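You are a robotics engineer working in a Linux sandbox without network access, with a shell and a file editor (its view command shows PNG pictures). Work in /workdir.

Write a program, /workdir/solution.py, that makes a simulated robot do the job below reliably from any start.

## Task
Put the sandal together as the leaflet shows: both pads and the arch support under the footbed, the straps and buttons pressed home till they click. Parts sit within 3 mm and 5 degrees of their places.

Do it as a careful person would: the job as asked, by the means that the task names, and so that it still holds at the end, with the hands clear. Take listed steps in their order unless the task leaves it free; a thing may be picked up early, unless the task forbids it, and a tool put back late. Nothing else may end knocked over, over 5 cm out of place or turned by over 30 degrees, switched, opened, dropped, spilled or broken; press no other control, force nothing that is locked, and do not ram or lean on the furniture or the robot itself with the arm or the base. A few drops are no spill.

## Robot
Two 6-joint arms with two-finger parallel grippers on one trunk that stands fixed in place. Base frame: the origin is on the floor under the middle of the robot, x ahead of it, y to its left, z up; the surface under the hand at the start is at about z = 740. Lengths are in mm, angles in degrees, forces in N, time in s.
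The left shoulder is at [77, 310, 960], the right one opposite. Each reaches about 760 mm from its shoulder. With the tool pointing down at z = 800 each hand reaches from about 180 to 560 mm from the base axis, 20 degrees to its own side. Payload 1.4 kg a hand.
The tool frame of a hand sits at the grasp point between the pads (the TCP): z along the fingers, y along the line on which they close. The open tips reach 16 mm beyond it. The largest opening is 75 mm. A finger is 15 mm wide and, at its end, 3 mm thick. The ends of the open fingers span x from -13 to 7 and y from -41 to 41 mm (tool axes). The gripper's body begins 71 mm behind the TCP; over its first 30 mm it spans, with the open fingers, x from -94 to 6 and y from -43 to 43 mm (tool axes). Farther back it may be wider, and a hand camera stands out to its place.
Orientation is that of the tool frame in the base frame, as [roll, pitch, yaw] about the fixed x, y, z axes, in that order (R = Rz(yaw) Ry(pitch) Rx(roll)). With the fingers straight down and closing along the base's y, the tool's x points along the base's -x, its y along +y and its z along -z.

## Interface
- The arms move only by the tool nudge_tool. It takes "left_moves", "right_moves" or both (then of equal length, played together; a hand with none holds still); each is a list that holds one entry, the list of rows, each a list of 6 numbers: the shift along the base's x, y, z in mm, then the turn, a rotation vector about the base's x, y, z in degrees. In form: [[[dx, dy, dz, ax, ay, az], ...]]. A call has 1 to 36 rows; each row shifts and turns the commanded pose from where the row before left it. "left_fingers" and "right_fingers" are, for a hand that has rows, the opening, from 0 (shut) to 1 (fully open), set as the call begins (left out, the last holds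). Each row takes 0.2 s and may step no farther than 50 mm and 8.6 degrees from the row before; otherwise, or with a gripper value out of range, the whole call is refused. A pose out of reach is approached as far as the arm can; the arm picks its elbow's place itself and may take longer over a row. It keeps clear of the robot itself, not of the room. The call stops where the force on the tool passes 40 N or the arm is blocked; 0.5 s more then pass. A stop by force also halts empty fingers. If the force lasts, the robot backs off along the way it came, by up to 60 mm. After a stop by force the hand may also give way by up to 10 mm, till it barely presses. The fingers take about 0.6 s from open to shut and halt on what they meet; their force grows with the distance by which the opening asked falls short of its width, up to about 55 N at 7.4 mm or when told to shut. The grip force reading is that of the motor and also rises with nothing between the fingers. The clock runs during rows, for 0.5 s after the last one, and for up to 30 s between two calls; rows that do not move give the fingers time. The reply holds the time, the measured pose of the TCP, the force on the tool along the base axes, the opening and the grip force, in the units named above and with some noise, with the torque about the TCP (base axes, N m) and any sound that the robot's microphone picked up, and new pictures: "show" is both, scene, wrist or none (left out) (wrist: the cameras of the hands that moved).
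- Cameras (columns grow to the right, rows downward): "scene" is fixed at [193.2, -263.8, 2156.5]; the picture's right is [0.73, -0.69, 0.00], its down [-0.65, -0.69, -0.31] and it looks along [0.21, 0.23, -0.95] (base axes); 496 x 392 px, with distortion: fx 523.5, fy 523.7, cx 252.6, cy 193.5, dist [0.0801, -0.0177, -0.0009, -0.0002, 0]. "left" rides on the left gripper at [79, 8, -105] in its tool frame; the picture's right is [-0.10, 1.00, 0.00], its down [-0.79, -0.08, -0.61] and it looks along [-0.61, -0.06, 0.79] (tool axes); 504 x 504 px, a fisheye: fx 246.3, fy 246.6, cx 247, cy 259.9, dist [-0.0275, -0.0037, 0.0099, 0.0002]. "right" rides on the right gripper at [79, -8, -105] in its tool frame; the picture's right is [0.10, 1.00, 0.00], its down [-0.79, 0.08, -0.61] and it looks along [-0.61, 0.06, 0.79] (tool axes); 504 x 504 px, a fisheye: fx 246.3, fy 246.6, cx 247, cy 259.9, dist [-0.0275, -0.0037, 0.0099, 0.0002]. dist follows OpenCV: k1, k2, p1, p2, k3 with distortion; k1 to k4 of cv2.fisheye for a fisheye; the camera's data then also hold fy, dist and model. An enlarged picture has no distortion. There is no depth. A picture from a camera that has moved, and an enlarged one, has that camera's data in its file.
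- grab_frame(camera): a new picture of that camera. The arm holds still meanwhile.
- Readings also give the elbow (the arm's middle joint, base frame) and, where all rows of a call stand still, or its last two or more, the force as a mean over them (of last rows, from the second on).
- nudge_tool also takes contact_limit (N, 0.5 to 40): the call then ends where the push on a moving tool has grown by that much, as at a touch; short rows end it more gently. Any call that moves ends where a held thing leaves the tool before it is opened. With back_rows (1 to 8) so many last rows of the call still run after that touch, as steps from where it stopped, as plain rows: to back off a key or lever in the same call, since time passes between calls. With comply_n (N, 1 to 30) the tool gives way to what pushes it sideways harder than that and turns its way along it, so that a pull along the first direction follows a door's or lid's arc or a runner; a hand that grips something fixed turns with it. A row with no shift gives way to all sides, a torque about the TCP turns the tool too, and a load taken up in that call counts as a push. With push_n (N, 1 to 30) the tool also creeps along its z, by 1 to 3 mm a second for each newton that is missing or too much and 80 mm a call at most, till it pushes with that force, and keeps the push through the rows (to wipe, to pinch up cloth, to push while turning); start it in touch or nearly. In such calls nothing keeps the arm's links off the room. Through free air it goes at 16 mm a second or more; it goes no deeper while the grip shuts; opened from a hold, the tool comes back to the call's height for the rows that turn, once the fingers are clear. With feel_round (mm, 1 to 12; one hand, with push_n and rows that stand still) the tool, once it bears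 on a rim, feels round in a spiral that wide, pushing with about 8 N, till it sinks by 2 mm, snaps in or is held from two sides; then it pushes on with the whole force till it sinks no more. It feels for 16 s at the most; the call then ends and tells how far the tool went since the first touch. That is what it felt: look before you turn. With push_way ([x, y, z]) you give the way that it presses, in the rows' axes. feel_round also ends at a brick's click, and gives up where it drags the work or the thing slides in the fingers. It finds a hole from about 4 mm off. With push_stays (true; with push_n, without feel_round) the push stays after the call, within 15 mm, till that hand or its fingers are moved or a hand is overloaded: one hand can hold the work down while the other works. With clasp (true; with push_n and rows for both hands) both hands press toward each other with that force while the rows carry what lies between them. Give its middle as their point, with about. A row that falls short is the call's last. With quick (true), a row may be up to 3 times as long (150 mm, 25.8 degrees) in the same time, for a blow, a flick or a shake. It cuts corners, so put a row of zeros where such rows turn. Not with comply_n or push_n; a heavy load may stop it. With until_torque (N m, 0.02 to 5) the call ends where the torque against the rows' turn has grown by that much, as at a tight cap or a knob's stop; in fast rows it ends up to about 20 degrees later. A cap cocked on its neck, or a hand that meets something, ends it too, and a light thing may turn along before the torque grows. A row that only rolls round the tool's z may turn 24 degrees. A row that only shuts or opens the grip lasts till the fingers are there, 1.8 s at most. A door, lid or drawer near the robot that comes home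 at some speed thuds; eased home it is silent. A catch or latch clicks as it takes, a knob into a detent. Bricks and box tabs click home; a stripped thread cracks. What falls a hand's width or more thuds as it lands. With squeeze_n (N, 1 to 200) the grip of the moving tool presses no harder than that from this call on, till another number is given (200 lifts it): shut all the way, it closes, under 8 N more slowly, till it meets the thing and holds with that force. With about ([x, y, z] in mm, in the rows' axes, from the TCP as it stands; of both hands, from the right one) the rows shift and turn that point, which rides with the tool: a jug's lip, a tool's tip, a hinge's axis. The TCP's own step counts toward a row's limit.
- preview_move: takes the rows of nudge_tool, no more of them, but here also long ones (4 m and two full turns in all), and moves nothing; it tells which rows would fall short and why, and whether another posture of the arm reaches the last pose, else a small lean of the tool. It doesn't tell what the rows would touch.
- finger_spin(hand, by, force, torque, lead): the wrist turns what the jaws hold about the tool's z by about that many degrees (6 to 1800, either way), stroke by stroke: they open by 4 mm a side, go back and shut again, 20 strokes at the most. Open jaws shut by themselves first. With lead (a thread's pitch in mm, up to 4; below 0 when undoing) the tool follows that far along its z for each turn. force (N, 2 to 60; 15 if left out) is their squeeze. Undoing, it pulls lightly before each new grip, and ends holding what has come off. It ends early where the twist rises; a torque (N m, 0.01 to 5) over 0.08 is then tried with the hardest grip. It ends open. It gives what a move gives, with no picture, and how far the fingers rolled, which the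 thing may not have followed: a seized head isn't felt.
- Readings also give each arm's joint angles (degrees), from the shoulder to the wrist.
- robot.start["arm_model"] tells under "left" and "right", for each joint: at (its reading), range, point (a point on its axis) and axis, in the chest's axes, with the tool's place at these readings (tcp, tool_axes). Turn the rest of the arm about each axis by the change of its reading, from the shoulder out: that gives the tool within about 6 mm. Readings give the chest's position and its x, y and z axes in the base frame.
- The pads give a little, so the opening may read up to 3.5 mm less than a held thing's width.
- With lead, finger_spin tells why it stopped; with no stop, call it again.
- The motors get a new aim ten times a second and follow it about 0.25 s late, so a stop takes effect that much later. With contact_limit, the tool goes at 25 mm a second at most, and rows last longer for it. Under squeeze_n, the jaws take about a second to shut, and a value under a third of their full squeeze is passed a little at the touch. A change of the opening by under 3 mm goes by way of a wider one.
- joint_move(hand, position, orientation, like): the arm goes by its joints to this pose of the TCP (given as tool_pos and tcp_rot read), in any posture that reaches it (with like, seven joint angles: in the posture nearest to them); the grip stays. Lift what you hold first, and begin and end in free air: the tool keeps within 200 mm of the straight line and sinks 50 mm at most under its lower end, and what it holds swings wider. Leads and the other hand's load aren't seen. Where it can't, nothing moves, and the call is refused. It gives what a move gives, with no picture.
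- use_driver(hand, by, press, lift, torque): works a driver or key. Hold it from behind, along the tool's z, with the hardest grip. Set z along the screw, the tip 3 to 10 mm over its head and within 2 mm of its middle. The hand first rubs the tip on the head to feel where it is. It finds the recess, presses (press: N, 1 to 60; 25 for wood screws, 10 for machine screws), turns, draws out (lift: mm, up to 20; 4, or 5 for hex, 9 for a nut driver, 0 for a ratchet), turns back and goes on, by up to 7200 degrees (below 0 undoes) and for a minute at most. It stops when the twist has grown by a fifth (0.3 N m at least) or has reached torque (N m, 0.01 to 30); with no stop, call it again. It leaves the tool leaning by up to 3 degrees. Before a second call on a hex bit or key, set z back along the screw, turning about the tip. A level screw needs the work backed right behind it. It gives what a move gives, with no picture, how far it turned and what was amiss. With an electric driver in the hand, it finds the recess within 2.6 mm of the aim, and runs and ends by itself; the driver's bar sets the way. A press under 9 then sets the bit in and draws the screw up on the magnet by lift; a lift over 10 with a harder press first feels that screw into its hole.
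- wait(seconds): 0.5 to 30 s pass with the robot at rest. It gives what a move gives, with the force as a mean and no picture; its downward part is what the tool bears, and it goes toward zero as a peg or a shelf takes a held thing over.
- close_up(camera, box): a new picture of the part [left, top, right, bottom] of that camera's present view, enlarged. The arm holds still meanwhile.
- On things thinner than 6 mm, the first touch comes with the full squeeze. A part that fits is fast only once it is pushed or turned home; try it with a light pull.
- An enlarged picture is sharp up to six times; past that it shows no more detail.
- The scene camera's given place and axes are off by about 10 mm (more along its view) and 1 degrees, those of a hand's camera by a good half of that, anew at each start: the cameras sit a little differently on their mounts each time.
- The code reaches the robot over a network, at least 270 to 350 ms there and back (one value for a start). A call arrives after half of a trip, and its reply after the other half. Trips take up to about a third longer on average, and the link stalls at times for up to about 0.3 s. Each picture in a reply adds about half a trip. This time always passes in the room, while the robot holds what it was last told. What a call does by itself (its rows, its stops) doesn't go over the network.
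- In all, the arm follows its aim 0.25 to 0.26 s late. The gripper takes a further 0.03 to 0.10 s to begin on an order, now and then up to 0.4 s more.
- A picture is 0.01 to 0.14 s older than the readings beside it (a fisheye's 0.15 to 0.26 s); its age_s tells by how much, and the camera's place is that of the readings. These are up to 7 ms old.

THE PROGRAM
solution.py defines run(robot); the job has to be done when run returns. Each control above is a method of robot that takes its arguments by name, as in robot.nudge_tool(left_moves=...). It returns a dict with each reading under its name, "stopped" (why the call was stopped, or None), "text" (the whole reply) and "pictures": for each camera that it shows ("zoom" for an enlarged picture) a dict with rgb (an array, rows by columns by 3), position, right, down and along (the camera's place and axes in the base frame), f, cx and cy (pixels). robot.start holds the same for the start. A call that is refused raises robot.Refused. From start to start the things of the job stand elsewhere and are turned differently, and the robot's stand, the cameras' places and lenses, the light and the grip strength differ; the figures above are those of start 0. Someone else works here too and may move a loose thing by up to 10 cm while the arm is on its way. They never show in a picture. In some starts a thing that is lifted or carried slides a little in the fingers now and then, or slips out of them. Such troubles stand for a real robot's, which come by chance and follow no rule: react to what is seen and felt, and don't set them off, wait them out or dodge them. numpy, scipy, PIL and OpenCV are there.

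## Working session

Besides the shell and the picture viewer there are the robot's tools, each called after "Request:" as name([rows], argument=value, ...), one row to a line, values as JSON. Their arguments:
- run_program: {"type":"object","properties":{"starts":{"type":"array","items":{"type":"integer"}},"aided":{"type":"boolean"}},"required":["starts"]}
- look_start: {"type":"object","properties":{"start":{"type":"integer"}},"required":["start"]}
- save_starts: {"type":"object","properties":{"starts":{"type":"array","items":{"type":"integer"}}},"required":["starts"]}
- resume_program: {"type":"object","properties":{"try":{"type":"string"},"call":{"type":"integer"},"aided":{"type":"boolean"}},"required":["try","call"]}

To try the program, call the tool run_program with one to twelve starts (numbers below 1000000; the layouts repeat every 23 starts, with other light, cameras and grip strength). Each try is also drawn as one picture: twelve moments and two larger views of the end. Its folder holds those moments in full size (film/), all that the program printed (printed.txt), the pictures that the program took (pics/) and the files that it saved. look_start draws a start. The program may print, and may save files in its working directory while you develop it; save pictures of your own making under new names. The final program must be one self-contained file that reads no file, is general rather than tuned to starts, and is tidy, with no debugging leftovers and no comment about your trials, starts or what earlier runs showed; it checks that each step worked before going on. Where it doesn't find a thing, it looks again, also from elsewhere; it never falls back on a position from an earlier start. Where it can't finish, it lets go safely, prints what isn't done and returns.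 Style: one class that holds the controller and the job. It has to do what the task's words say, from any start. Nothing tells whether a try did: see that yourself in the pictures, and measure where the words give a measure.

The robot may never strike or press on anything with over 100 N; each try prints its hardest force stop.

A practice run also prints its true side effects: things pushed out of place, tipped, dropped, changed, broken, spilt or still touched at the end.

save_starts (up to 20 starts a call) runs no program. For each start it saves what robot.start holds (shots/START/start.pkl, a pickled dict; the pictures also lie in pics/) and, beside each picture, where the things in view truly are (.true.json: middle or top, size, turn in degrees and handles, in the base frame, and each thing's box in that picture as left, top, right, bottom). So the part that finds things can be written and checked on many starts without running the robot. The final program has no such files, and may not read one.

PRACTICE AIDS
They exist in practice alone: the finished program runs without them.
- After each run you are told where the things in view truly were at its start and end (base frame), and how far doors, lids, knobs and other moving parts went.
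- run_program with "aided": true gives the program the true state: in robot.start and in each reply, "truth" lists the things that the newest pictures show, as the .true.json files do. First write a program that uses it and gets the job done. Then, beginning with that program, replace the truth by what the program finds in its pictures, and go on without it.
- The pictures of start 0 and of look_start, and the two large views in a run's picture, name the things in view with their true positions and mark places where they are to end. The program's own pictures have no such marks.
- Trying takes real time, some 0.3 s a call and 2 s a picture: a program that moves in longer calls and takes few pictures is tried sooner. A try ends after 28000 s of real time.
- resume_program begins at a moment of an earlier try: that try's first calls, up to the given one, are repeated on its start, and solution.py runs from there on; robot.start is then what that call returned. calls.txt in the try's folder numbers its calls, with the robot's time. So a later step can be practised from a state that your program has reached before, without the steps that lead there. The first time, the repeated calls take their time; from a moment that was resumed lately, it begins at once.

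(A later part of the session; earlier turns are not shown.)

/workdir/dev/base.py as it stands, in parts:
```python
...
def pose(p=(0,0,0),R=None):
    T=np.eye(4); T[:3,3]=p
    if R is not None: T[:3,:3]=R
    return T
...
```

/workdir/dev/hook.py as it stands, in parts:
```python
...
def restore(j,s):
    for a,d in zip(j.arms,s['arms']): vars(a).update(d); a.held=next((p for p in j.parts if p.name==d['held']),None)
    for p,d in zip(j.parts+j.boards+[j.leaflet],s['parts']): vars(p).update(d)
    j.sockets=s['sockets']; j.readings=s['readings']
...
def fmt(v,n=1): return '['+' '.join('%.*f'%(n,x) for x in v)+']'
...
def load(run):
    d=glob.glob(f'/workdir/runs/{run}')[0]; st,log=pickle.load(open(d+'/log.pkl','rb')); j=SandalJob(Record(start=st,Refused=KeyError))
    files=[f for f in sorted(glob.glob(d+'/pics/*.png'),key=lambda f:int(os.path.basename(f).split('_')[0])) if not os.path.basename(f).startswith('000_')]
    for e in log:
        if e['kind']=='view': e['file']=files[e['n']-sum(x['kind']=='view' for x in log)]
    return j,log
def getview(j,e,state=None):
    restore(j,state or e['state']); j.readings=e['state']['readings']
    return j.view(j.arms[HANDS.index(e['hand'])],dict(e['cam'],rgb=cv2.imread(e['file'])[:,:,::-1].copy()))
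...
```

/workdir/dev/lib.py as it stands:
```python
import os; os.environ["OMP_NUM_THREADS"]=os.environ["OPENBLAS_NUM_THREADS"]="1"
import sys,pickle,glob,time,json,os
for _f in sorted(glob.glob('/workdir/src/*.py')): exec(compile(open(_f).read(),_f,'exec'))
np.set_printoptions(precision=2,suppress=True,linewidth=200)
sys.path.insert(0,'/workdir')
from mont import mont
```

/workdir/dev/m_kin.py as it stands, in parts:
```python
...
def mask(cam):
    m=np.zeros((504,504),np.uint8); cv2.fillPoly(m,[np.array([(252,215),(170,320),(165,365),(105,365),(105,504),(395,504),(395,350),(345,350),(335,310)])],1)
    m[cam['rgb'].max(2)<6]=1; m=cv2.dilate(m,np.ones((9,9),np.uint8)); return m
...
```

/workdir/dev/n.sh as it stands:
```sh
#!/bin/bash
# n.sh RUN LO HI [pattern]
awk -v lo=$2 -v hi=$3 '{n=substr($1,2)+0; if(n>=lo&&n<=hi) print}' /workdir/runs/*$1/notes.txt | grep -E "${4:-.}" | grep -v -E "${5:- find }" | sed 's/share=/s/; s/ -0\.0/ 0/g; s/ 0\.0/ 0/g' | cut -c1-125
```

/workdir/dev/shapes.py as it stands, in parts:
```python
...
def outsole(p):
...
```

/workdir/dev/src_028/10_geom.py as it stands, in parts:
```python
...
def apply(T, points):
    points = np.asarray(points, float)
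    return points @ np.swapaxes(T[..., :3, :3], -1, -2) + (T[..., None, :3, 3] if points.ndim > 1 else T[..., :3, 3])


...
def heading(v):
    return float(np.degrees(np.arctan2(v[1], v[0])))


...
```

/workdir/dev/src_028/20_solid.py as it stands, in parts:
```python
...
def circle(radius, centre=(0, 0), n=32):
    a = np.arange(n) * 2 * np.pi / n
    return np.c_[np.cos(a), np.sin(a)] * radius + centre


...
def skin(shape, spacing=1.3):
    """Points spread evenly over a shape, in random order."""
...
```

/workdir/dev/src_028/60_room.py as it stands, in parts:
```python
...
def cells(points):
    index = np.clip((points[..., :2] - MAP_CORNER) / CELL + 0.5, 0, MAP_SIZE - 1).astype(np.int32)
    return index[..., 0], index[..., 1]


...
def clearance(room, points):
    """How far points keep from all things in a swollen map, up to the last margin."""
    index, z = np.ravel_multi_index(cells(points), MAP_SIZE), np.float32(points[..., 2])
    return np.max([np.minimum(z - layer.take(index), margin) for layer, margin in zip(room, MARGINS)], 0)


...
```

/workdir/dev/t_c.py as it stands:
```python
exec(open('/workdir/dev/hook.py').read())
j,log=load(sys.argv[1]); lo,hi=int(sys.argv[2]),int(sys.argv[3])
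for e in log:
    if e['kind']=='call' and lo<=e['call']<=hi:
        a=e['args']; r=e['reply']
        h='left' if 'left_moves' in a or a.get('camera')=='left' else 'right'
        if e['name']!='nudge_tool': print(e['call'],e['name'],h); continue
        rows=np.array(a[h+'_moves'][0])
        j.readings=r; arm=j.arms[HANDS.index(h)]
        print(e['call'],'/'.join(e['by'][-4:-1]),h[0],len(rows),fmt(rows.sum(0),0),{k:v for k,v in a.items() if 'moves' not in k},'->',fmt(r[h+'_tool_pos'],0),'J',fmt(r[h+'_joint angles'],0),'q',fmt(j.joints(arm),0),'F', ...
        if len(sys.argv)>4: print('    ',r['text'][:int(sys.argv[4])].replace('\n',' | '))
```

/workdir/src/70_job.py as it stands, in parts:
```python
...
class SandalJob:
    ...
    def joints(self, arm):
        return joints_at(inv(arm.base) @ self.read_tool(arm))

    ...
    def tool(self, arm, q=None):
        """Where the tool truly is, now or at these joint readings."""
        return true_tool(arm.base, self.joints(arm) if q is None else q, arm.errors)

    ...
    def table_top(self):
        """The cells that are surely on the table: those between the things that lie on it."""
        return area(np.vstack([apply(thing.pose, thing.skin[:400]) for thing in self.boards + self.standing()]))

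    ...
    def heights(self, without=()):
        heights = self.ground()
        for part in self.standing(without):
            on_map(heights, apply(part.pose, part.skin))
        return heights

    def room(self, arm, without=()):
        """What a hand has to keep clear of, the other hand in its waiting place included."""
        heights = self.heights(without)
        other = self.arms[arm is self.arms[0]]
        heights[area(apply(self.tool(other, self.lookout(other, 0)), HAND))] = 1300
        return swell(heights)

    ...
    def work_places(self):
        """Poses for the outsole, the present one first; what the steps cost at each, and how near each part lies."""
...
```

```bash
cd /workdir; cat src/50_vision.py
```

```text
# ---------------------------------------------------------------- fitting shapes to pictures

EDGE_BIAS = 0.1


def edge_rows(shape, T, view, reach, count):
    """The distances (pixels) from a shape's outline to the picture's edges, and how a step of T changes them."""
    seen = inv(view.pose) @ T
    outline = contour(shape, seen, view, count, reach)
    if len(outline.u) < 4:
        return np.zeros((0, 6)), np.zeros(0), np.zeros(0), np.zeros(0)
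    points = apply(seen, outline.P)
    pixels = np.clip(reach * view.cam["f"] / np.median(np.linalg.norm(points, axis=1)), 2, 40)
    offset, clear = find_edges(view, outline, round(pixels))
    slope = np.stack([((project(view.cam, points + 0.01 * a) - outline.u) * outline.n).sum(1) / 0.01
                      for a in np.eye(3)], 1) @ view.pose[:3, :3].T
    lever = outline.P @ T[:3, :3].T
    return np.c_[slope, np.radians(np.cross(lever, slope))], offset, clear, np.full(len(clear), pixels)


def robust_step(J, offset, clear, pixels, stiffness, prior):
    """The step that best meets edge rows and a prior step; its information, and which rows it meets."""
    step = np.zeros(len(prior))
    for _ in range(4):
        weight = clear / (1 + ((offset - J @ step) / np.maximum(0.5, pixels / 4)) ** 2) / np.maximum(1.5, pixels / 3) ** 2
        information = J.T @ (J * weight[:, None])
        step = np.linalg.solve(information + np.diag(stiffness), J.T @ (weight * offset) + stiffness * prior)
    return step, information, (np.abs(offset - J @ step) < np.maximum(0.8, pixels / 4)) * np.minimum(1, 2 * clear)


def fit(shape, T, views, reaches, spread, count=240, slack=0.01, drift=0.0):
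    """Moves a shape from T onto the edges of the views.

    Edges are sought within each of the reaches (mm) in turn. spread tells how far T may be off,
    and slack how far each view; all edges may also show a little too far out or in. Gives the
    pose, what the edges tell about it (an information matrix), and the share and the number of
    outline points that lie on an edge.
    """
    start, drift = T, np.zeros((len(views), 3)) + drift
    stiffness = 1 / np.square(np.r_[np.repeat(spread, 6 // len(spread)), np.full(drift.size, slack), EDGE_BIAS])
    for reach in reaches:
        rows = [edge_rows(shape, shift(d) @ T, view, reach, count) for view, d in zip(views, drift)]
        J, offset, clear, pixels = map(np.concatenate, zip(*rows))
        J = np.c_[J, block_diag(*(row[0][:, :3] for row in rows)), pixels / reach]
        step, information, hits = robust_step(J, offset, clear, pixels, stiffness, np.r_[gap(start, T), -drift.ravel(), 0])
        T, drift = moved(T, step[:6]), drift + step[6:-1].reshape(-1, 3)
    return Record(pose=T, information=information[:6, :6], share=hits.sum() / max(len(hits), 20), hits=hits.sum(),
                  merit=2 * hits.sum() - len(hits), drift=drift)


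def best_of(fits, enough=0.93):
    """The best of some fits, or the first that is good enough."""
    best = None
    for found in fits:
        best = found if best is None or found.share > best.share else best
        if best.share > enough:
            break
    return best


def jogged(T, distance):
    """A pose, and the six poses at a distance from it."""
    return shift(np.vstack([np.zeros(3), np.eye(3), -np.eye(3)]) * distance) @ T


# ---------------------------------------------------------------- finding things by their colour

# Each colour's range of log brightness, log red over green and log green over blue, against the table's grey.
COLOURS = {
    "green": ((-0.9, 0.3), (-0.8, -0.17), (0.08, 0.6)), "black": ((-2.5, -0.65), (-0.1, 0.12), (-0.2, 0.1)),
    "white": ((0.35, 1.5), (-0.06, 0.1), (-0.06, 0.12)), "tan": ((-0.4, 0.5), (0.18, 0.36), (0.3, 0.52)),
    "orange": ((-0.8, 0.5), (0.5, 0.9), (0.5, 1.3)), "yellow": ((-0.9, 0.7), (0.08, 0.3), (0.7, 2)),
    "brass": ((-1.2, 0.5), (0.1, 0.45), (0.6, 2)), "red": ((-1.2, 0.3), (0.65, 1.6), (-0.1, 0.3)),
    "blue": ((-1.2, 0.4), (-1, -0.1), (-1, -0.25))}


def likeness(view, colour):
    """How much each pixel looks like a colour (0 to 1)."""
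    if colour not in view.likeness:
        logs = np.log((view.rgb + np.float32(3)) / np.float32(view.grey + 3))
        features = logs @ np.float32([BRIGHT, (1, -1, 0), (0, 1, -1)]).T
        low, high = np.float32(COLOURS[colour]).T
        slack = np.float32([0.3, 0.1, 0.12]) + 0.15 * np.abs(np.clip(0, low, high)) * np.float32([0, 1, 1])
        outside = (features - np.clip(features, low, high)) / slack
        view.likeness = {colour: np.clip(1 - np.sqrt(outside ** 2 @ np.ones(3, np.float32)), 0, 1)}
    return view.likeness[colour]


def plan_view(views, colour, corner, cell, size):
    """The likeness to a colour of a level grid of places from a corner on, as a mean over the views that see them."""
    coarse = np.array(size) // 4 + 1
    x, y = np.meshgrid(*((np.arange(n) * 4 + 1.5) * cell for n in coarse), indexing="ij")
    places = np.c_[x.ravel(), y.ravel(), np.zeros(x.size)] + corner
    total, weight = np.float32(0), np.float32(0.4)
    for view in views:
        pixels = np.float32(project(view.cam, apply(inv(view.pose), places))).reshape(*coarse, 2)
        pixels = cv2.resize(pixels, None, fx=4, fy=4)[:size[0], :size[1]]
        free = cv2.remap(view.unexplained, pixels, None, cv2.INTER_NEAREST)
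        total, weight = total + free * sample(likeness(view, colour), pixels), weight + free
    return total / weight


def explain(views, part):
    """Takes the pixels that show a part out of all further searches."""
    for view in views:
        col, row = np.clip(project(view.cam, apply(inv(view.pose) @ part.pose, part.skin)), 0, 503).astype(int).T
        cover = np.zeros_like(view.mask)
        cover[row, col] = 1
        view.unexplained[(cv2.dilate(cover, np.ones((7, 7))) > 0) & (likeness(view, part.colour) > 0.1)] = 0


def centring(part, T, view):
    """The shift across the line of sight that brings a small part onto the nearest patch of its colour and size."""
    middle = apply(inv(view.pose) @ T, part.middle)
    pixel, radius = project(view.cam, middle)[0], part.radius * view.cam["f"] / norm(middle)
    patches = cv2.GaussianBlur(likeness(view, part.colour) * (view.mask == 0), (0, 0), radius / 2, borderType=cv2.BORDER_CONSTANT)
    spots = np.indices(patches.shape)[::-1].reshape(2, -1).T
    patches = patches.ravel() * (patches == cv2.dilate(patches, np.ones((5, 5)))).ravel()
    pixel = spots[(patches / (6 + np.linalg.norm(spots - pixel, axis=1) / radius)).argmax()] if patches.max() > 0.1 else pixel
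    return view.pose[:3, :3] @ (rays(view.cam, pixel)[0] * norm(middle) - middle)


def levelled(part, T):
    """The pose next to T in which a part would lie on a level surface."""
    ups = (part.rests[:, None] @ part.folds)[..., 2, :3].reshape(-1, 3)
    middle = apply(T, part.middle)
    return shift(middle) @ swing(T[:3, :3] @ ups[(ups @ T[2, :3]).argmax()], Z) @ shift(-middle) @ T


def flipped(part, T):
    return T @ shift(part.middle) @ about(X, 180) @ shift(-part.middle)


def righted(part, T):
    """A pose that looks the same, with the top of a reversible part up."""
    return flipped(part, T) if part.reversible and T[2, 2] < -0.1 else T


def fit_closely(part, T, views, flat):
    """Fits a loose part to enlarged views. On flat ground it takes more to believe that it lies tilted.

    A round part is tried in all its tilts, and the one that explains the most edge is taken, a button's hole included.
    """
    T, middle, small, is_round = righted(part, T), apply(T, part.middle), part.radius < 40, len(part.folds) > 2
    drift = np.array([centring(part, T, view) for view in views]) if small else 0.0
    if is_round:
        tilts = [0, 180] + [30] * 6 + [90] * 6 + [140] * 6 * (not part.reversible)
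        starts = shift(middle) @ about(Z, np.arange(len(tilts)) * 60.0) @ about(Y, np.array(tilts, float)) @ shift(-part.middle)
    else:
        level = levelled(part, T)
        length = level[:3, np.ptp(part.skin, axis=0).argmax()]
        starts = [level, T, *shift(middle) @ about(length, np.array([-25.0, 25, -50, 50, 90])) @ shift(-middle) @ level]
    reaches = (3, 2, 2, 1.5, 1, 0.7) if part.radius < 30 else (8, 6, 4, 3, 2, 1.5, 1, 0.7)

    def best_from(poses, spread):
        fits = (fit(part.shape, pose, views, reaches, spread, 500 if is_round else 140, 3, drift) for pose in poses)
        found = max(fits, key=lambda found: found.merit) if is_round else best_of(fits, 0.95 if small else 0.8)
        if is_round and not part.reversible:
            others = [fit(part.shape, flipped(part, found.pose) @ shift(Z * up), views, reaches[-3:], spread, 500, 3, found.drift) for up in (0, 3)]
            found = max([found] + others, key=lambda found: found.merit)
        found.pose = righted(part, found.pose)
        return found

    free = best_from(starts, (8, 20))
    level = best_from([levelled(part, pose) for pose in (free.pose, *starts[:1 + is_round])], (8, 8, 8, 0.5, 0.5, 20))
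    return level if level.share + (0.2 if flat else 0.02) > free.share else free


def fit_large(shape, T, views):
    """Fits a large shape that lies nearly level and whose pose is nearly known."""
    starts = [(T, 3), (T, 8)] + [(start, 4) for distance in (4, 9) for start in jogged(T, distance)[1:]]
    return best_of((fit(shape, start, views, [r for r in (8, 6, 4, 3, 2, 1.5, 1, 0.7) if r <= reach], (6, 6, 3, 1, 1, 3), 400)
                    for start, reach in starts), 0.75)


def fit_nearby(part, view):
    """Fits a part whose pose is nearly known to a single view."""
    if part.radius > 30:
        return fit_large(part.shape, part.pose, [view])
    starts = jogged(shift(centring(part, part.pose, view)) @ part.pose, 3.5)
    return best_of((fit(part.shape, T, [view], (3, 2, 2, 1.5, 1, 0.7), (4, 4, 2, 1.5, 1.5, 3), 140) for T in starts), 0.85)


def surroundings(part, T):
    """Points round a part, for framing a picture of it."""
    points = part.skin[:200]
    return apply(T, points + 7 * unit(points - part.middle))


def nearest(views, point, count):
    """The views that show a point from nearest by."""
    def distance(view):
        seen = apply(inv(view.pose), point)
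        col, row = np.clip(project(view.cam, seen)[0], 0, 503).astype(int)
        return norm(seen) + (0 if view.unexplained[row, col] else 1000)
    return sorted(views, key=distance)[:count]


def postures(part, count):
    """The ways in which a part may lie at the origin, in count steps round the vertical."""
    yaws = about(Z, np.arange(count) * 360 / count)
    return np.array([yaw @ rest for rest in part.rests
                     for yaw in (yaws if abs(rest[2, 2]) < 0.5 else yaws[:max(1, count // len(part.folds))])])


def slanted(part, poses):
    """Poses from which a part falls into one of these resting poses when it is let go, and the number of that one for each."""
    tilts = [(k, tilt) for k, T in enumerate(poses) for tilt in part.slants.get(round(T[2, 2]), ())]
    ends, tilts = np.array([k for k, _ in tilts], int), np.reshape([tilt for _, tilt in tilts], (-1, 3))
    tilted = poses[ends] @ shift(part.middle) @ turn(tilts) @ shift(-part.middle)
    return raised(tilted, apply(poses[ends], part.shape.V)[..., 2].min(-1) - apply(tilted, part.shape.V)[..., 2].min(-1)), ends


def guesses(views, colour, marks, poses, low, high, count, surround=40, heights=None):
    """Where between the corners low and high, in one of the poses, marks best stand out in a colour.

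    Places under a map of heights do not count.
    """
    radius = np.linalg.norm(marks - marks.mean(0), axis=1).max()
    cell = np.clip(radius / 10, 4, 10)
    points = np.round(apply(poses, marks) / cell).astype(int)
    reach = np.abs(points[..., :2]).max() + 3
    size = np.ceil((np.array(high) - low) / cell).astype(int) + 1
    corner = np.array(low) - reach * cell
    floor = 0 if heights is None else heights[cells(np.moveaxis(np.indices(size + 2 * reach), 0, -1) * cell + corner)]
    field = {}
    for k in np.unique(points[..., 2]):
        layer = plan_view(views, colour, [*corner, TABLE + k * cell], cell, size + 2 * reach)
        layer -= cv2.GaussianBlur(layer, (0, 0), min(8 + 0.6 * radius, surround) / cell)
        field[k] = np.where(TABLE + k * cell + 12 > floor, layer, -0.1)
    top, best = np.full(size, -1.0), np.zeros(size, int)
    for n, cloud in enumerate(points + [reach, reach, 0]):
        score = sum(field[k][i:i + size[0], j:j + size[1]] for i, j, k in cloud) / len(marks)
        best[score > top] = n
        top = np.maximum(top, score)
    out = []
    for _ in range(count):
        i, j = np.unravel_index(top.argmax(), top.shape)
        out.append((top[i, j], shift(np.r_[low + np.array([i, j]) * cell, TABLE]) @ poses[best[i, j]]))
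        cv2.circle(top, (int(j), int(i)), int(min(radius + 5, 2 * surround) / cell), -1, -1)
    return out




def elbow_room(room, frames):
    """A cost for how near the wrist of an arm with these frames, and the end of its forearm, come to things."""
    points = (arm_balls(frames)[:, 9:11, None] + ball(30)[::2]).reshape(len(frames), 26, 3)
    lack = 1 - clearance(room, points).min(-1) / MARGINS[-1]
    return np.where(lack < 0.4, 40 * lack ** 2, np.inf)
```

```bash
cd /workdir; ls runs/029_start253 runs/029_start253/film; cat dev/t_pl.py | head -40; cat dev/t_g.py
```

```text
runs/029_start253:
calls.txt
film
film.png
log.pkl
notes.txt
pics
printed.txt
solution.py

runs/029_start253/film:
00_0s.png
01_63s.png
02_135s.png
03_203s.png
04_323s.png
05_511s.png
06_793s.png
07_1037s.png
08_1284s.png
09_1501s.png
10_1851s.png
11_2218s.png
# t_pl.py run:call ... : replan at the 'plan' note with that call number
exec(open('/workdir/dev/hook.py').read())
def show(j,part,depth=0):
    goals=raised(j.outsole.pose@part.seat,part.entry)[None]
    t=time.time(); plan=j.prospects(part,goals,np.zeros(1),part.seating)
    hand,k,fold=np.unravel_index(plan.picks.argmin(),plan.picks.shape); g=part.ways.grip[k]
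    T=part.pose@part.folds[fold]@part.ways.poses[k]; arm=j.arms[hand]
    print('  '*depth,part.name,'at',fmt(apply(part.pose,part.middle),0),'tilt %.0f'%angle(part.pose[:3,2],Z),'cost %.1f ease %.1f'%(plan.picks.min(),plan.ease),HANDS[hand],'way %.1f'%part.ways.costs[k],'w %.1f'%part.widths[g],'pad',fmt(apply(part.grips[g],PAD_MIDDLE),0),'lean %.0f'%angle(T[:3,2],-Z),'q',fmt(j.joints_for(arm,T),0),'%.1fs'%(time.time()-t))
    if plan.picks.min()==np.inf or depth>3: return plan
    arm.held,arm.grip,arm.span,arm.picked_at=part,part.folds[fold]@part.grips[g],part.widths[g],T
    pose,arrived=j.carry(arm,plan,part.seating[g]); T=pose@arm.grip; arm.held=None
    print('  '*depth,'   ->',fmt(apply(pose,part.middle),0),'tilt %.0f'%angle(pose[:3,2],Z),'arrived' if arrived else '','lean %.0f'%angle(T[:3,2],-Z),'q',fmt(j.joints_for(arm,T),0))
    if not arrived: part.pose=pose; show(j,part,depth+1)
    return plan
if __name__=='__main__':
  for spec in sys.argv[1:]:
    run,calls=spec.split(':'); j,log=load(run)
    for c in calls.split(','):
        e=[e for e in log if e['kind']=='plan' and (e['call']==int(c) if c.isdigit() else c in e['part'])][0]; restore(j,e['state']); print(run,e['call'])
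        show(j,next(p for p in j.parts if p.name==e['part']))
# t_g.py run:call ... : the last view at or before call, with the fitted outline of the last note at that call
exec(open('/workdir/dev/hook.py').read())
ims=[]
for spec in sys.argv[1:]:
    run,calls=spec.split(':'); j,log=load(run)
    for c in calls.split(','):
        back=c.count('-'); c=int(c.strip('-'))
        n=[x for x in log if x['kind'] in('grip','locate','pregrasp','aim','check') and x['call']<=c][-1]
        e=[x for x in log if x['kind']=='view' and x['call']<=c][-1-back]; v=getview(j,e,n['state']); a=bgr(v,1.6); part=next(p for p in j.parts if p.name==n['part']); f=n['found']
        if n['kind']=='grip': outline(a,v,j.whole(part).shape,j.tool(v.arm)@f['pose']@inv(v.arm.grip),r=22)
        elif n['kind']=='aim': outline(a,v,j.whole(j.outsole).shape,f['pose'],n=300,r=20); outline(a,v,part.shape,j.held_pose(v.arm),(0,255,255),n=60,r=18)
        elif n['kind']!='check': outline(a,v,j.whole(part).shape,f['pose'],r=22)
        cv2.putText(a,'%s #%d %s %.2f'%(run[-3:],e['call'],n['kind'],f['share']),(5,25),0,.8,(0,255,0),2); ims.append(a)
mont(ims,'/workdir/pics/a.png',min(len(ims),3 if len(ims)<7 else 4),400)
```

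```bash
cd /workdir; cat > dev/t_wp.py <<'E'
# t_wp.py run:call : work place costs as a map
exec(open('/workdir/dev/hook.py').read())
run,c=sys.argv[1].split(':'); j,log=load(run)
e=[e for e in log if e['kind']=='work' and e['call']==int(c)][0]; restore(j,e['state'])
t=time.time(); poses,costs,dist=j.work_places(); print(len(poses),time.time()-t)
h=j.heights(); a=cv2.cvtColor(np.uint8(np.clip((h-TABLE)*6+40*j.table_top(),0,255)),cv2.COLOR_GRAY2BGR)
for k in np.argsort(costs)[::-1]:
    i,jj=cells(poses[k][:3,3]); c=min(costs[k],200)/200; cv2.circle(a,(int(jj),int(i)),3,(0,int(255*(1-c)),int(255*c)),-1)
for k in np.argsort(costs)[:12]: print(fmt(poses[k][:3,3],0),'%.0f'%heading(poses[k][:3,0]),'%.1f'%costs[k],fmt(dist[k],0))
k=costs.argmin()
for p in apply(poses[k],j.outsole.skin[:300]): i,jj=cells(p); a[i,jj]=(255,255,0)
cv2.imwrite('/workdir/pics/a.png',a[::-1,::-1][60:520,150:750])
E
python dev/t_wp.py 029_start253:60
```

```text
127 1.051537275314331
[498 -108 740] 135 76.7 [309 375 39 201 157 171 104 73 41]
[498 -108 740] -45 80.4 [326 373 38 217 160 150 87 50 22]
[498 -84 740] 135 85.2 [289 351 15 181 177 186 123 89 60]
[498 -84 740] -45 86.8 [307 349 16 198 183 169 111 69 35]
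[522 -108 740] -45 91.4 [311 369 31 203 149 165 101 66 42]
[450 -12 740] -90 93.3 [223 246 0 111 277 183 142 95 30]
[450 12 740] -90 99.7 [208 222 0 96 296 207 166 119 54]
[474 -36 740] -75 100.8 [239 274 0 128 233 173 128 82 32]
[474 -36 740] -90 100.9 [220 266 0 110 244 163 118 72 16]
[474 -12 740] -75 105.9 [224 250 0 112 252 197 152 106 52]
[474 -12 740] 105 106.6 [220 254 0 111 254 193 148 102 46]
[474 -12 740] -90 107.2 [204 242 0 92 263 187 142 96 36]
```

View /workdir/pics/a.png

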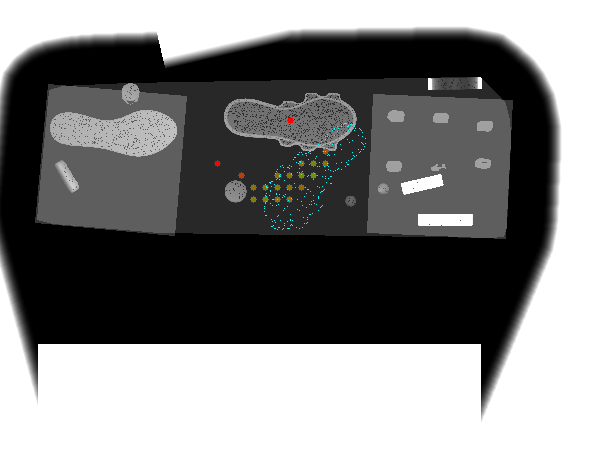

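```bash
cd /workdir; ls shots | tr '\n' ' '; python - <<'E'
import cv2,numpy as np,glob
ims=[cv2.imread(f'/workdir/shots/{s}/pics/000_scene.png') for s in range(23)]
ims=[cv2.resize(i,(248,196),interpolation=cv2.INTER_AREA) for i in ims]
for k,i in enumerate(ims): cv2.putText(i,str(k),(3,15),0,.5,(0,255,255),1)
ims.append(ims[0]*0)
cv2.imwrite('/workdir/pics/a.png',np.vstack([np.hstack(ims[r*6:r*6+6]) for r in range(4)]))
E
```

```text
0 1 10 11 12 13 14 15 16 17 18 19 2 20 21 22 23 24 25 26 27 28 29 3 30 31 32 33 34 35 36 37 38 39 4 5 6 7 8 9 
```

View /workdir/pics/a.png

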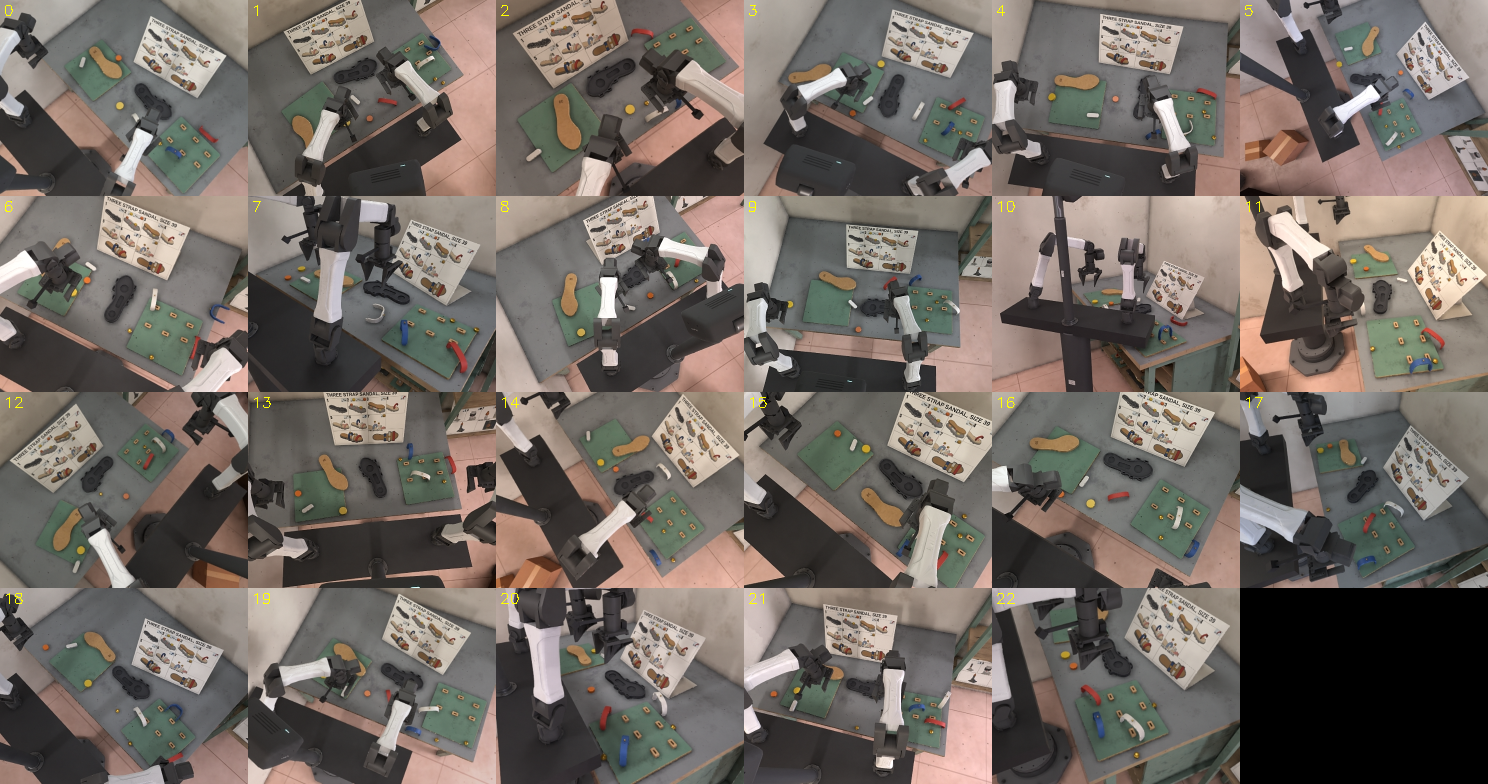

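```bash
cd /workdir; dev/n.sh 029_start273 0 3000 'bmid|bins|surv' ' find |align' | head -90
```

```text
#40 outs survey 
#277 bmid locate d[0.6 1.3 2.6 -29.8 -13.0 116.9] tilt 36 s0.93 merit=325.00
#277 bmid plan  hand=0 k=0 cost=inf ease=inf skew=9.24
#312 outs survey 
#334 bmid locate d[1.2 1.8 4.6 -28.9 -11.4 119.4] tilt 37 s0.93 merit=329.00
#334 bmid plan  hand=0 k=0 cost=inf ease=inf skew=9.24
#369 outs survey 
#391 bmid locate d[0.6 2.4 3.8 -30.5 -9.6 118.6] tilt 36 s0.93 merit=328.00
#391 bmid plan  hand=1 k=4 cost=32.24 ease=13.91 skew=4.58
#394 bmid pregrasp d[-0.7 1.2 2.5 0.3 0 0.4] tilt 36 s0.89 merit=110.00
#398 bmid closed w 19.1 off=[ 0.2 -0.4  0.7 -0.1 -0.  -0. ] opening=30.86
#400 bmid grip [0.0 0 0 0 0 0] s0.00 merit=0.00
#401 bmid place  place=11 goals=0 cost=0.41
#404 bmid grip [0.5 1.7 -0.6 5.0 -2.0 5.3] s0.97 merit=87.55
#406 bmid down [-1.1 0.6 -1.9 0.3 1.1 -0.9] F[4 -2 4]
#406 bmid leave  opening=43.10 nearness=[28. 38. 49.] costs=[0. 0. 0.]
#442 outs survey 
#464 bmid locate d[0.6 1.7 -7.1 42.5 92.1 -59.3] tilt 90 s0.75 merit=282.00
#464 bmid plan  hand=1 k=3 cost=18.90 ease=0.00 skew=0.00
#467 bmid pregrasp d[0.7 -2.6 -2.3 0.4 0.6 -0.2] tilt 90 s0.91 merit=115.89
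#471 bmid closed w 18.6 off=[ 0.   0.5 -1.  -0.1  0.  -0.2] opening=29.99
#473 bmid grip [-0.4 0.3 -0.3 0 1.2 0.8] s0.92 merit=131.32
#473 bmid place  place=113 goals=1 cost=18.33
#476 bmid grip [-1.8 -0.6 0.8 -3.6 7.6 -4.2] s0.97 merit=85.00
#478 bmid down [-1.1 -0.4 -2.3 -0.3 0 -0.2] F[-0 -2 8]
#478 bmid leave  opening=42.60 nearness=[26. 36. 47.] costs=[0. 0. 0.]
#484 bmid locate d[0.6 2.4 -3.3 -20.2 -28.1 106.9] tilt 0 s0.90 merit=416.00
#484 bmid plan  hand=1 k=45 cost=1.29 ease=1.27 skew=0.00
#487 bmid pregrasp d[-0.8 -0.3 -0.1 1.1 -0.2 0] tilt 1 s0.88 merit=106.00
#491 bmid closed w 18.5 off=[-0.1 -1.5  0.5  0.1 -0.2 -0.1] opening=29.97
#493 bmid grip [0.9 0.2 0.3 -0.1 0 -0.1] s1.00 merit=149.00
#493 bmid place  place=0 goals=1 cost=0.00
#497 bmid grip [-0.1 0 0.2 0.1 0.3 0.2] s0.88 merit=144.00
#497 bmid aim [-0.3 5.3 -1.0 -0.3 -0.2 0.3] s0.76 merit=103.00
#500 bmid grip [-0.2 0 0 0.1 0.7 0.2] s0.86 merit=135.00
#500 bmid aim [-1.4 5.3 -1.9 -0.6 -0.4 0.1] s0.76 merit=101.00
#501 bmid ready [-0.1 -0.1 8.6 0 0.1 -0.1] F[-1 -2 3]
#502 bmid touch [0.6 -0.5 -1.5 -0.1 -0.2 -0.2] F[4 2 11]
#509 bmid check  off=0.99 s0.87
#513 bins locate d[4.0 0 3.6 4.8 46.0 2.4] tilt 39 s0.92 merit=501.00
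#513 bins plan  hand=1 k=48 cost=9.32 ease=0.75 skew=9.24
#516 bins pregrasp d[1.5 -0.8 2.3 -0.8 0.6 2.3] tilt 40 s0.82 merit=89.98
#520 bins closed w 0 off=[ 0.7  0.6  0.1  0.1  0.1 -0.1] opening=29.88
#557 outs survey 
#575 bmid check  off=0.80 s0.85
#579 bins locate d[4.1 0.3 3.6 6.5 43.2 -3.7] tilt 36 s0.92 merit=497.00
#579 bins plan  hand=1 k=42 cost=9.24 ease=0.24 skew=9.24
#582 bins pregrasp d[-1.9 -2.4 1.4 1.0 -1.0 -2.8] tilt 35 s0.91 merit=116.00
#586 bins closed w 0 off=[-0.   0.1 -0.1  0.1 -0.3 -0.1] opening=30.21
#623 outs survey 
#641 bmid check  off=0.97 s0.87
#645 bins locate d[3.0 1.0 5.1 1.3 8.5 0.9] tilt 0 s0.90 merit=475.86
#645 bins plan  hand=1 k=45 cost=1.34 ease=1.34 skew=0.00
#648 bins pregrasp d[0.2 2.2 0.7 0 -0.9 0.9] tilt 1 s0.94 merit=122.00
#652 bins closed w 18.7 off=[-0.3  0.4 -0.4 -0.  -0.1 -0.2] opening=29.97
#654 bins grip [0.2 0.1 -1.0 -0.2 -0.7 0] s1.00 merit=147.00
#654 bins place  place=0 goals=1 cost=0.00
#658 bins grip [0.2 -0.1 -0.4 -0.4 0.2 0] s0.64 merit=52.10
#658 bins aim [0.3 6.3 -1.2 -0.6 0.3 0.2] s0.77 merit=123.49
#661 bins grip [0.2 0.1 -0.2 0.5 -0.3 0] s0.91 merit=150.99
#661 bins aim [0.9 5.5 -1.8 -0.4 0.7 -0.1] s0.82 merit=114.00
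#664 bins ready [-0.9 0.3 8.3 0 0.1 0] F[-2 -1 3]
#665 bins touch [-0.5 1.5 -1.8 0.6 0.1 -0.1] F[-4 -4 8]
#672 bins check  off=0.97 s0.88
#686 bmid check  off=1.05 s0.85
#691 bins check  off=1.11 s0.84
```

```bash
cd /workdir; python dev/t_g.py 029_start273:277,277-,394,400,513,513-,516,582; cat src/40_arm.py; sed -n 1,180p src/20_solid.py | grep -n -A32 'def finger_rings' | head -90
```

```text
# ---------------------------------------------------------------- the arms

# An arm has the joints: azimuth, shoulder, elbow, wrist pitch, wrist side and roll.
AXES = np.array([Z, Y, Y, Y, X, Z])
LINKS = np.array([(0, 0, 0), (20, 0, 0), (0, 0, 264), (0, 0, 252.2), (0, 0, 73.7), (0, 0, 0), (43.9, 0, 166.8)])
LOW = np.array([-120, -60, 23, -74.2, -70, -118])
HIGH = np.array([120, 118, 155, 101.8, 70, 118])
FRICTION = np.array([0.12, 0.36, 0.08, 0.55, 0.48, 0.6])  # how far a joint trails its command
RUN_UP = np.array([0.4, 1.0, 1.0, 1.2, 0.8, 0.8])

# An arm's errors, usual values and spreads: joint offsets, sag, pose of the base, place of the tool.
USUAL_ERRORS = np.r_[0, 0, 0, 0, 0, 0, 0, 0.13, 0.02, 0.72, 1.47, 0.28, 0, 0, -1, 0, -0.85, 0, 0, 0.3, -1.9]
ERROR_SPREAD = np.r_[0.8, 0.8, 1.1, 1.5, 2, 2.5, 0.01, 0.1, 0.15, 0.25, 0.3, 0.3, 5, 4, 2.5, 0.3, 0.3, 0.2, 0.7, 0.7, 1]


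def chain(q):
    """The frames of the six joints and of the tool, in the axes of the arm's base."""
    q = np.asarray(q, float)
    frames = [np.eye(4)]
    for k in range(6):
        frames.append(frames[-1] @ shift(LINKS[k]) @ about(AXES[k], q[..., k]))
    return np.stack(frames[1:] + [frames[-1] @ shift(LINKS[6])], -3)


def joints_at(T):
    """The joint angles for a tool pose in the axes of the arm's base; out of reach, the elbow is straight."""
    x, y, z = np.moveaxis(apply(T, -LINKS[6]), -1, 0)
    azimuth = np.arctan2(y, x)
    c, s = np.cos(azimuth)[..., None], np.sin(azimuth)[..., None]
    out, across = c * T[..., 0, :3] + s * T[..., 1, :3], c * T[..., 1, :3] - s * T[..., 0, :3]
    pitch = np.arctan2(out[..., 2], T[..., 2, 2]) % (2 * np.pi)
    upper, fore, wrist = LINKS[2:5, 2]
    r, z = np.hypot(x, y) - LINKS[1, 0] - wrist * np.sin(pitch), z - wrist * np.cos(pitch)
    elbow = np.arccos(np.clip((r * r + z * z - upper ** 2 - fore ** 2) / (2 * upper * fore), -1, 1))
    shoulder = np.arctan2(r, z) - np.arctan2(fore * np.sin(elbow), upper + fore * np.cos(elbow))
    return np.degrees(np.stack([azimuth, shoulder, elbow, pitch - shoulder - elbow,
                                -np.arcsin(np.clip(across[..., 2], -1, 1)),
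                                np.arctan2(across[..., 0], across[..., 1])], -1))


def strain(q):
    """A cost that grows toward the joints' limits and is infinite past them."""
    spare = np.minimum(q - LOW, HIGH - q)
    return np.where(spare.min(-1) > 1, np.maximum(0, 1 - spare / [15, 15, 28, 15, 15, 20]) ** 2 @ [6, 6, 10, 6, 6, 6], np.inf)


def deflection(q, errors):
    """How far the true joint angles lie from those read: a constant and a sag under the hand's weight."""
    frames = chain(q)
    lever = apply(frames[..., 6, :, :], (-30, 0, -110))[..., None, :] - frames[..., :6, :3, 3]
    axes = np.einsum("...kij,kj->...ki", frames[..., :6, :3, :3], AXES)
    return errors[..., :6] + errors[..., 6:12] * np.cross(lever, axes)[..., 2] / 100


def true_tool(base, q, errors):
    return moved(base, errors[..., 12:18]) @ chain(q + deflection(q, errors))[..., 6, :, :] @ shift(errors[..., 18:])


# ---------------------------------------------------------------- the hands (tool axes)

# Sections of a finger: z, x toward the camera, x away from it, and y of the outer and inner face past the opening.
FINGER = np.array([(16, 2.7, -1.2, 2.7, 0), (14.15, 7.3, -3.7, 2.2, -0.3), (8, 7.6, -9.5, 3.25, -0.3),
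                   (0, 7.6, -16.3, 4.6, -0.3), (-8, 7.5, -23.4, 6.1, 0.1), (-16, 8, -30.5, 7.75, 0.6),
                   (-26, 8, -41, 12, 1), (-38, 8.1, -52, 16.9, 1.4), (-50, 9.5, -66, 21.5, 2)])
CAMERA_AT = np.array([79.2, 7.9, -104.8])
FULL_OPENING = 75.0


def finger_rings(width):
    return np.array([[[(x, side * (width / 2 + y), z) for x, y in ((near, inner), (near, outer), (far, (inner + outer) / 2), (far, inner))]
                      for z, near, far, outer, inner in FINGER] for side in (1, -1)])


def finger_shape(width):
    shape = solid(BRIGHT, *(loft(rings, sign=-1) for rings in finger_rings(width)))
    x, _, z = shape.V[shape.edges].min(1).T
    shape.sign[(z < -45) | ((z < -20) & (x < -20))] = 0
    return shape


def box(low, high, spacing):
    """Points on the surface of a box."""
    axes = [np.linspace(a, b, max(2, round((b - a) / spacing) + 1)) for a, b in zip(low, high)]
    points = np.stack(np.meshgrid(*axes), -1).reshape(-1, 3)
    return points[((points == low) | (points == high)).any(1)]


def ball(radius):
    """Points on a sphere."""
    return unit(box((-1, -1, -1), (1, 1, 1), 1)) * radius


def hand_pieces(width):
    """Convex clouds of points that cover a hand: finger tips and roots, body, motor and camera."""
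    rings = finger_rings(width)
    foot = np.array([(x, width / 2 + y, z) for x in (-96, 9) for y in (0, 27) for z in (-54, -68)])
    lens = [(x, y, z) for x, z in ((72, -112), (87, -99), (105, -116), (90, -130)) for y in (-20, 0, 20)]
    return [*rings[:, :6].reshape(2, -1, 3), *rings[:, 5:].reshape(2, -1, 3), foot, foot * [1, -1, 1],
            box((-94, -45, -95), (8, 45, -62), 30), box((-76, -30, -170), (-12, 30, -95), 30), np.array(lens)]


def hand_points():
    """Points on a shut hand, and which way each goes as it opens."""
    rings = finger_rings(0)[0]
    between = [(rings[k] + rings[k + 1]) / 2 for k in range(2, 8)]
    flanks = [(rings[k, [0, 1]] + rings[k, [3, 2]]) / 2 for k in range(3, 9)]
    finger = np.vstack([*rings, *between, *flanks, box((-96, 0, -56), (9, 27, -54), 22)[::2]])
    body = np.vstack([box((-94, -45, -95), (8, 45, -62), 24), *hand_pieces(0)[-2:]])
    return np.vstack([finger, finger * [1, -1, 1], body]), np.repeat([Y, -Y, 0 * Y], [len(finger)] * 2 + [len(body)], 0) / 2


def arm_balls(frames):
    """The middles of balls that cover an arm from the shoulder to the wrist."""
    shoulder, elbow, wrist, middle = (frames[..., k, None, :3, 3] for k in (1, 2, 3, 4))
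    t = np.linspace(0, 1, 6)[:-1, None]
    return np.concatenate([shoulder + (elbow - shoulder) * t, elbow + (wrist - elbow) * t, wrist, middle], -2)


HAND, OPENS = hand_points()
ARM_RADIUS = 48
CHEST = np.array([(-100, -442, -150), (160, 442, -105)])  # the plate that bears the arms, from the chest's origin
```

View /workdir/pics/a.png

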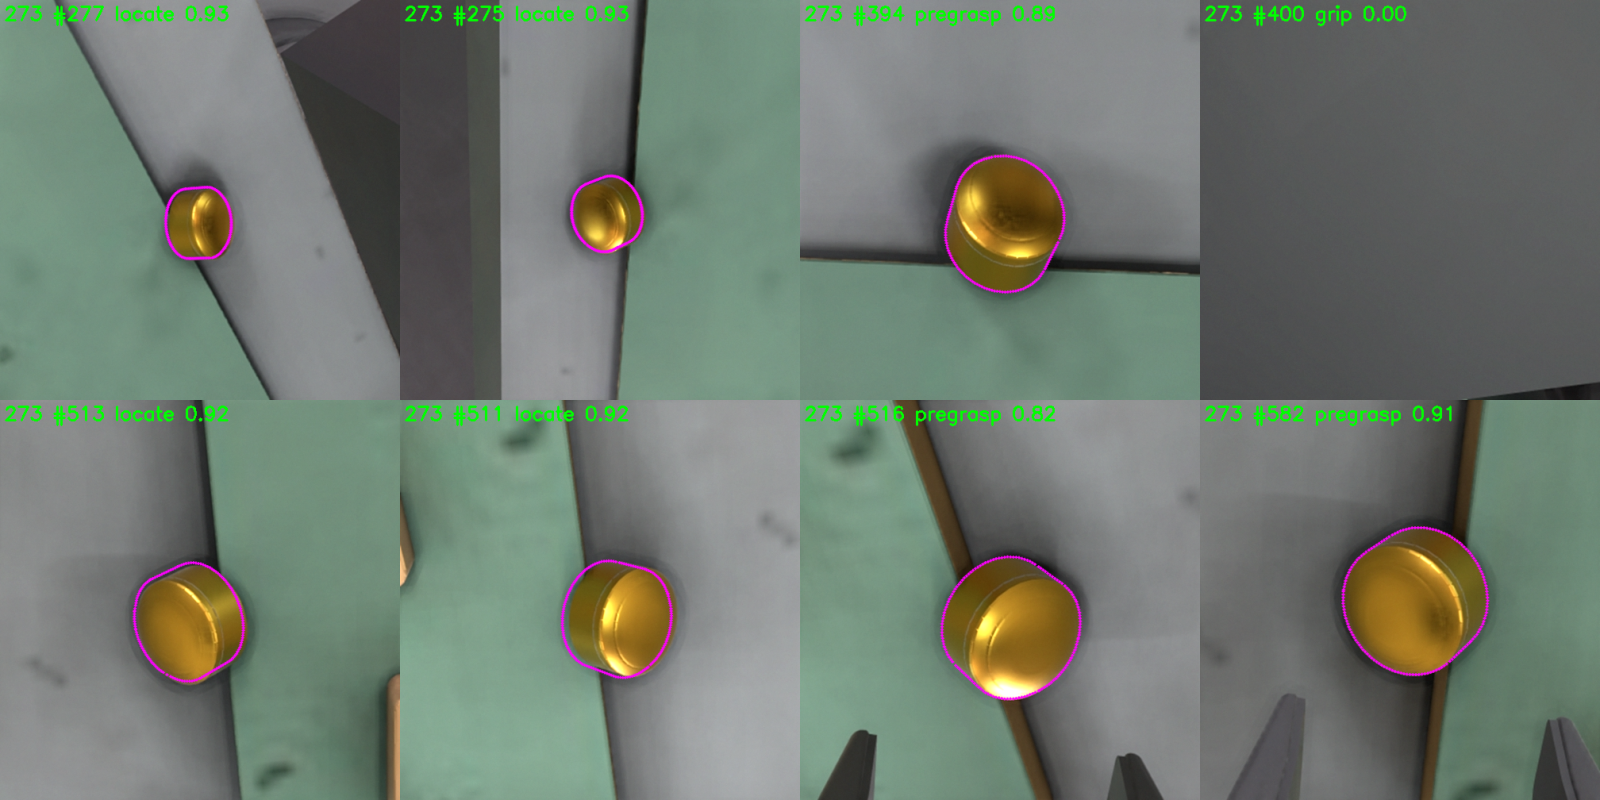

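```bash
cd /workdir; cat > /tmp/a.py <<'E'
exec(open('/workdir/dev/hook.py').read())
j,log=load('029_start273')
for c in (394,400):
    e=[x for x in log if x['kind']=='view' and x['call']==c][0]; v=getview(j,e); arm=v.arm; T=j.tool(arm)
    print(c,'cam',fmt(v.pose[:3,3]),'tool',fmt(T[:3,3]),'z',fmt(T[:3,2],2),'x',fmt(T[:3,0],2),'q',fmt(j.joints(arm)),'mask',v.mask.mean(),'chest',j.chest)
    P=apply(T,HAND+OPENS*19); print('  min clear',clearance(j.room(arm),P).min())
E
python /tmp/a.py; python dev/t_c.py 029_start273 391 402 200
```

```text
394 cam [185.3 -426.8 911.0] tool [249.4 -396.8 806.1] z [-0.12 0.24 -0.96] x [-0.99 0.04 0.13] q [-29.5 22.5 110.0 58.7 -8.5 -28.6] mask 0.0 chest [  0.1   0.2 959.9]
  min clear 39.011963
400 cam [117.9 -413.7 904.6] tool [182.3 -381.9 800.4] z [-0.12 0.25 -0.96] x [-0.99 0.04 0.13] q [-35.4 13.0 125.9 53.6 -7.8 -34.8] mask 1.0 chest [  0.1   0.2 959.9]
  min clear 6.0
391 close_up right
392 travel/follow_route/drive r 13 [30 48 -126 -7 0 -60] {'right_fingers': 0.4114426272029088} -> [257 -408 808] J [-30 22 0 123 46 82 -29] q [-30 22 109 60 -8 -29] F [-1 0 3] w 31.0
     time: 983.4 | left_tool_pos: [236.1, 308.6, 1014.0] | left_tcp_rot: [178.1, 0.9, -175.3] | left_force: [0.3, 0.9, -0.6] | left_mean force: [-0.37, 0.18, -0.06] | left_torque: [-0.05, -0.05, -0.01] | left_gripper_
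393 come_to/close_in/drive r 3 [-1 1 -5 0 0 0] {} -> [255 -406 804] J [-29 22 0 124 45 82 -29] q [-29 22 110 59 -9 -29] F [-1 -0 3] w 31.0
     time: 984.9 | left_tool_pos: [236.1, 308.6, 1014.0] | left_tcp_rot: [178.1, 0.9, -175.3] | left_force: [0.8, 0.4, -0.7] | left_torque: [-0.06, -0.07, -0.01] | left_gripper_width: 74.9 | left_grasp_force: 0.1 | left
394 close_up right
395 come_to/close_in/drive r 4 [-66 9 -21 1 1 0] {} -> [188 -396 782] J [-36 18 0 139 36 82 -35] q [-36 18 126 50 -8 -35] F [-1 0 2] w 31.0
     time: 987.2 | left_tool_pos: [236.1, 308.6, 1014.0] | left_tcp_rot: [178.1, 0.9, -175.3] | left_force: [-0.2, 0.2, -0.6] | left_torque: [-0.03, -0.02, -0.04] | left_gripper_width: 74.9 | left_grasp_force: 0.0 | lef
396 come_to/close_in/drive r 3 [0 -1 0 -0 -0 0] {} -> [188 -398 782] J [-36 18 0 139 36 82 -36] q [-36 18 125 50 -8 -36] F [-2 -0 2] w 31.0
     time: 988.8 | left_tool_pos: [236.1, 308.6, 1014.0] | left_tcp_rot: [178.1, 0.9, -175.3] | left_force: [0.4, 0.6, -1.0] | left_torque: [-0.02, -0.02, -0.05] | left_gripper_width: 74.9 | left_grasp_force: 0.1 | left
397 come_to/glide/drive r 6 [-3 6 -20 0 0 -0] {} -> [186 -392 763] J [-35 21 0 142 31 82 -35] q [-35 21 128 44 -8 -35] F [-0 -1 4] w 31.0
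     time: 990.9 | left_tool_pos: [236.1, 308.6, 1014.0] | left_tcp_rot: [178.0, 0.9, -175.3] | left_force: [0.9, 0.2, 0.3] | left_torque: [-0.03, -0.07, -0.03] | left_gripper_width: 74.9 | left_grasp_force: 0.0 | left_
398 bring/grasp/set_fingers r 3 [0 0 0 0 0 0] {'right_fingers': 0.0} -> [186 -392 762] J [-35 21 0 141 30 82 -35] q [-35 21 128 44 -8 -35] F [-3 1 4] w 19.1
     time: 992.6 | left_tool_pos: [236.1, 308.6, 1014.0] | left_tcp_rot: [178.0, 0.9, -175.3] | left_force: [-0.2, 0.4, -0.5] | left_mean force: [-0.06, 0.11, -0.33] | left_torque: [0.0, -0.06, -0.03] | left_gripper_w
399 lift/glide/drive r 4 [0 1 39 0 0 0] {} -> [187 -393 798] J [-35 13 0 140 40 82 -35] q [-35 13 126 54 -8 -35] F [2 -0 -4] w 19.1
     time: 994.2 | left_tool_pos: [236.1, 308.6, 1014.0] | left_tcp_rot: [178.0, 0.9, -175.3] | left_force: [0.0, -0.3, 0.2] | left_torque: [-0.1, -0.02, -0.04] | left_gripper_width: 74.9 | left_grasp_force: 0.0 | left_
400 close_up right
401 attempt/free_hands/drive r 1 [0 0 20 -0 -0 0] {} -> [189 -393 818] J [-35 9 0 138 45 82 -34] q [-35 9 124 59 -8 -35] F [1 -1 -2] w 19.1
     time: 996.3 | left_tool_pos: [236.1, 308.6, 1014.0] | left_tcp_rot: [178.0, 0.9, -175.3] | left_force: [-0.2, -0.3, 0.9] | left_torque: [-0.01, -0.04, -0.03] | left_gripper_width: 74.9 | left_grasp_force: 0.1 | lef
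402 travel/follow_route/drive r 24 [66 342 -29 41 -40 112] {} -> [253 -51 791] J [36 22 0 131 20 44 -84] q [36 22 117 34 -46 -84] F [-0 -1 3] w 19.1
     time: 1003.2 | left_tool_pos: [236.0, 308.7, 1014.0] | left_tcp_rot: [178.0, 0.9, -175.3] | left_force: [-0.1, 0.0, 0.6] | left_torque: [-0.03, -0.03, -0.04] | left_gripper_width: 74.9 | left_grasp_force: 0.0 | lef
```

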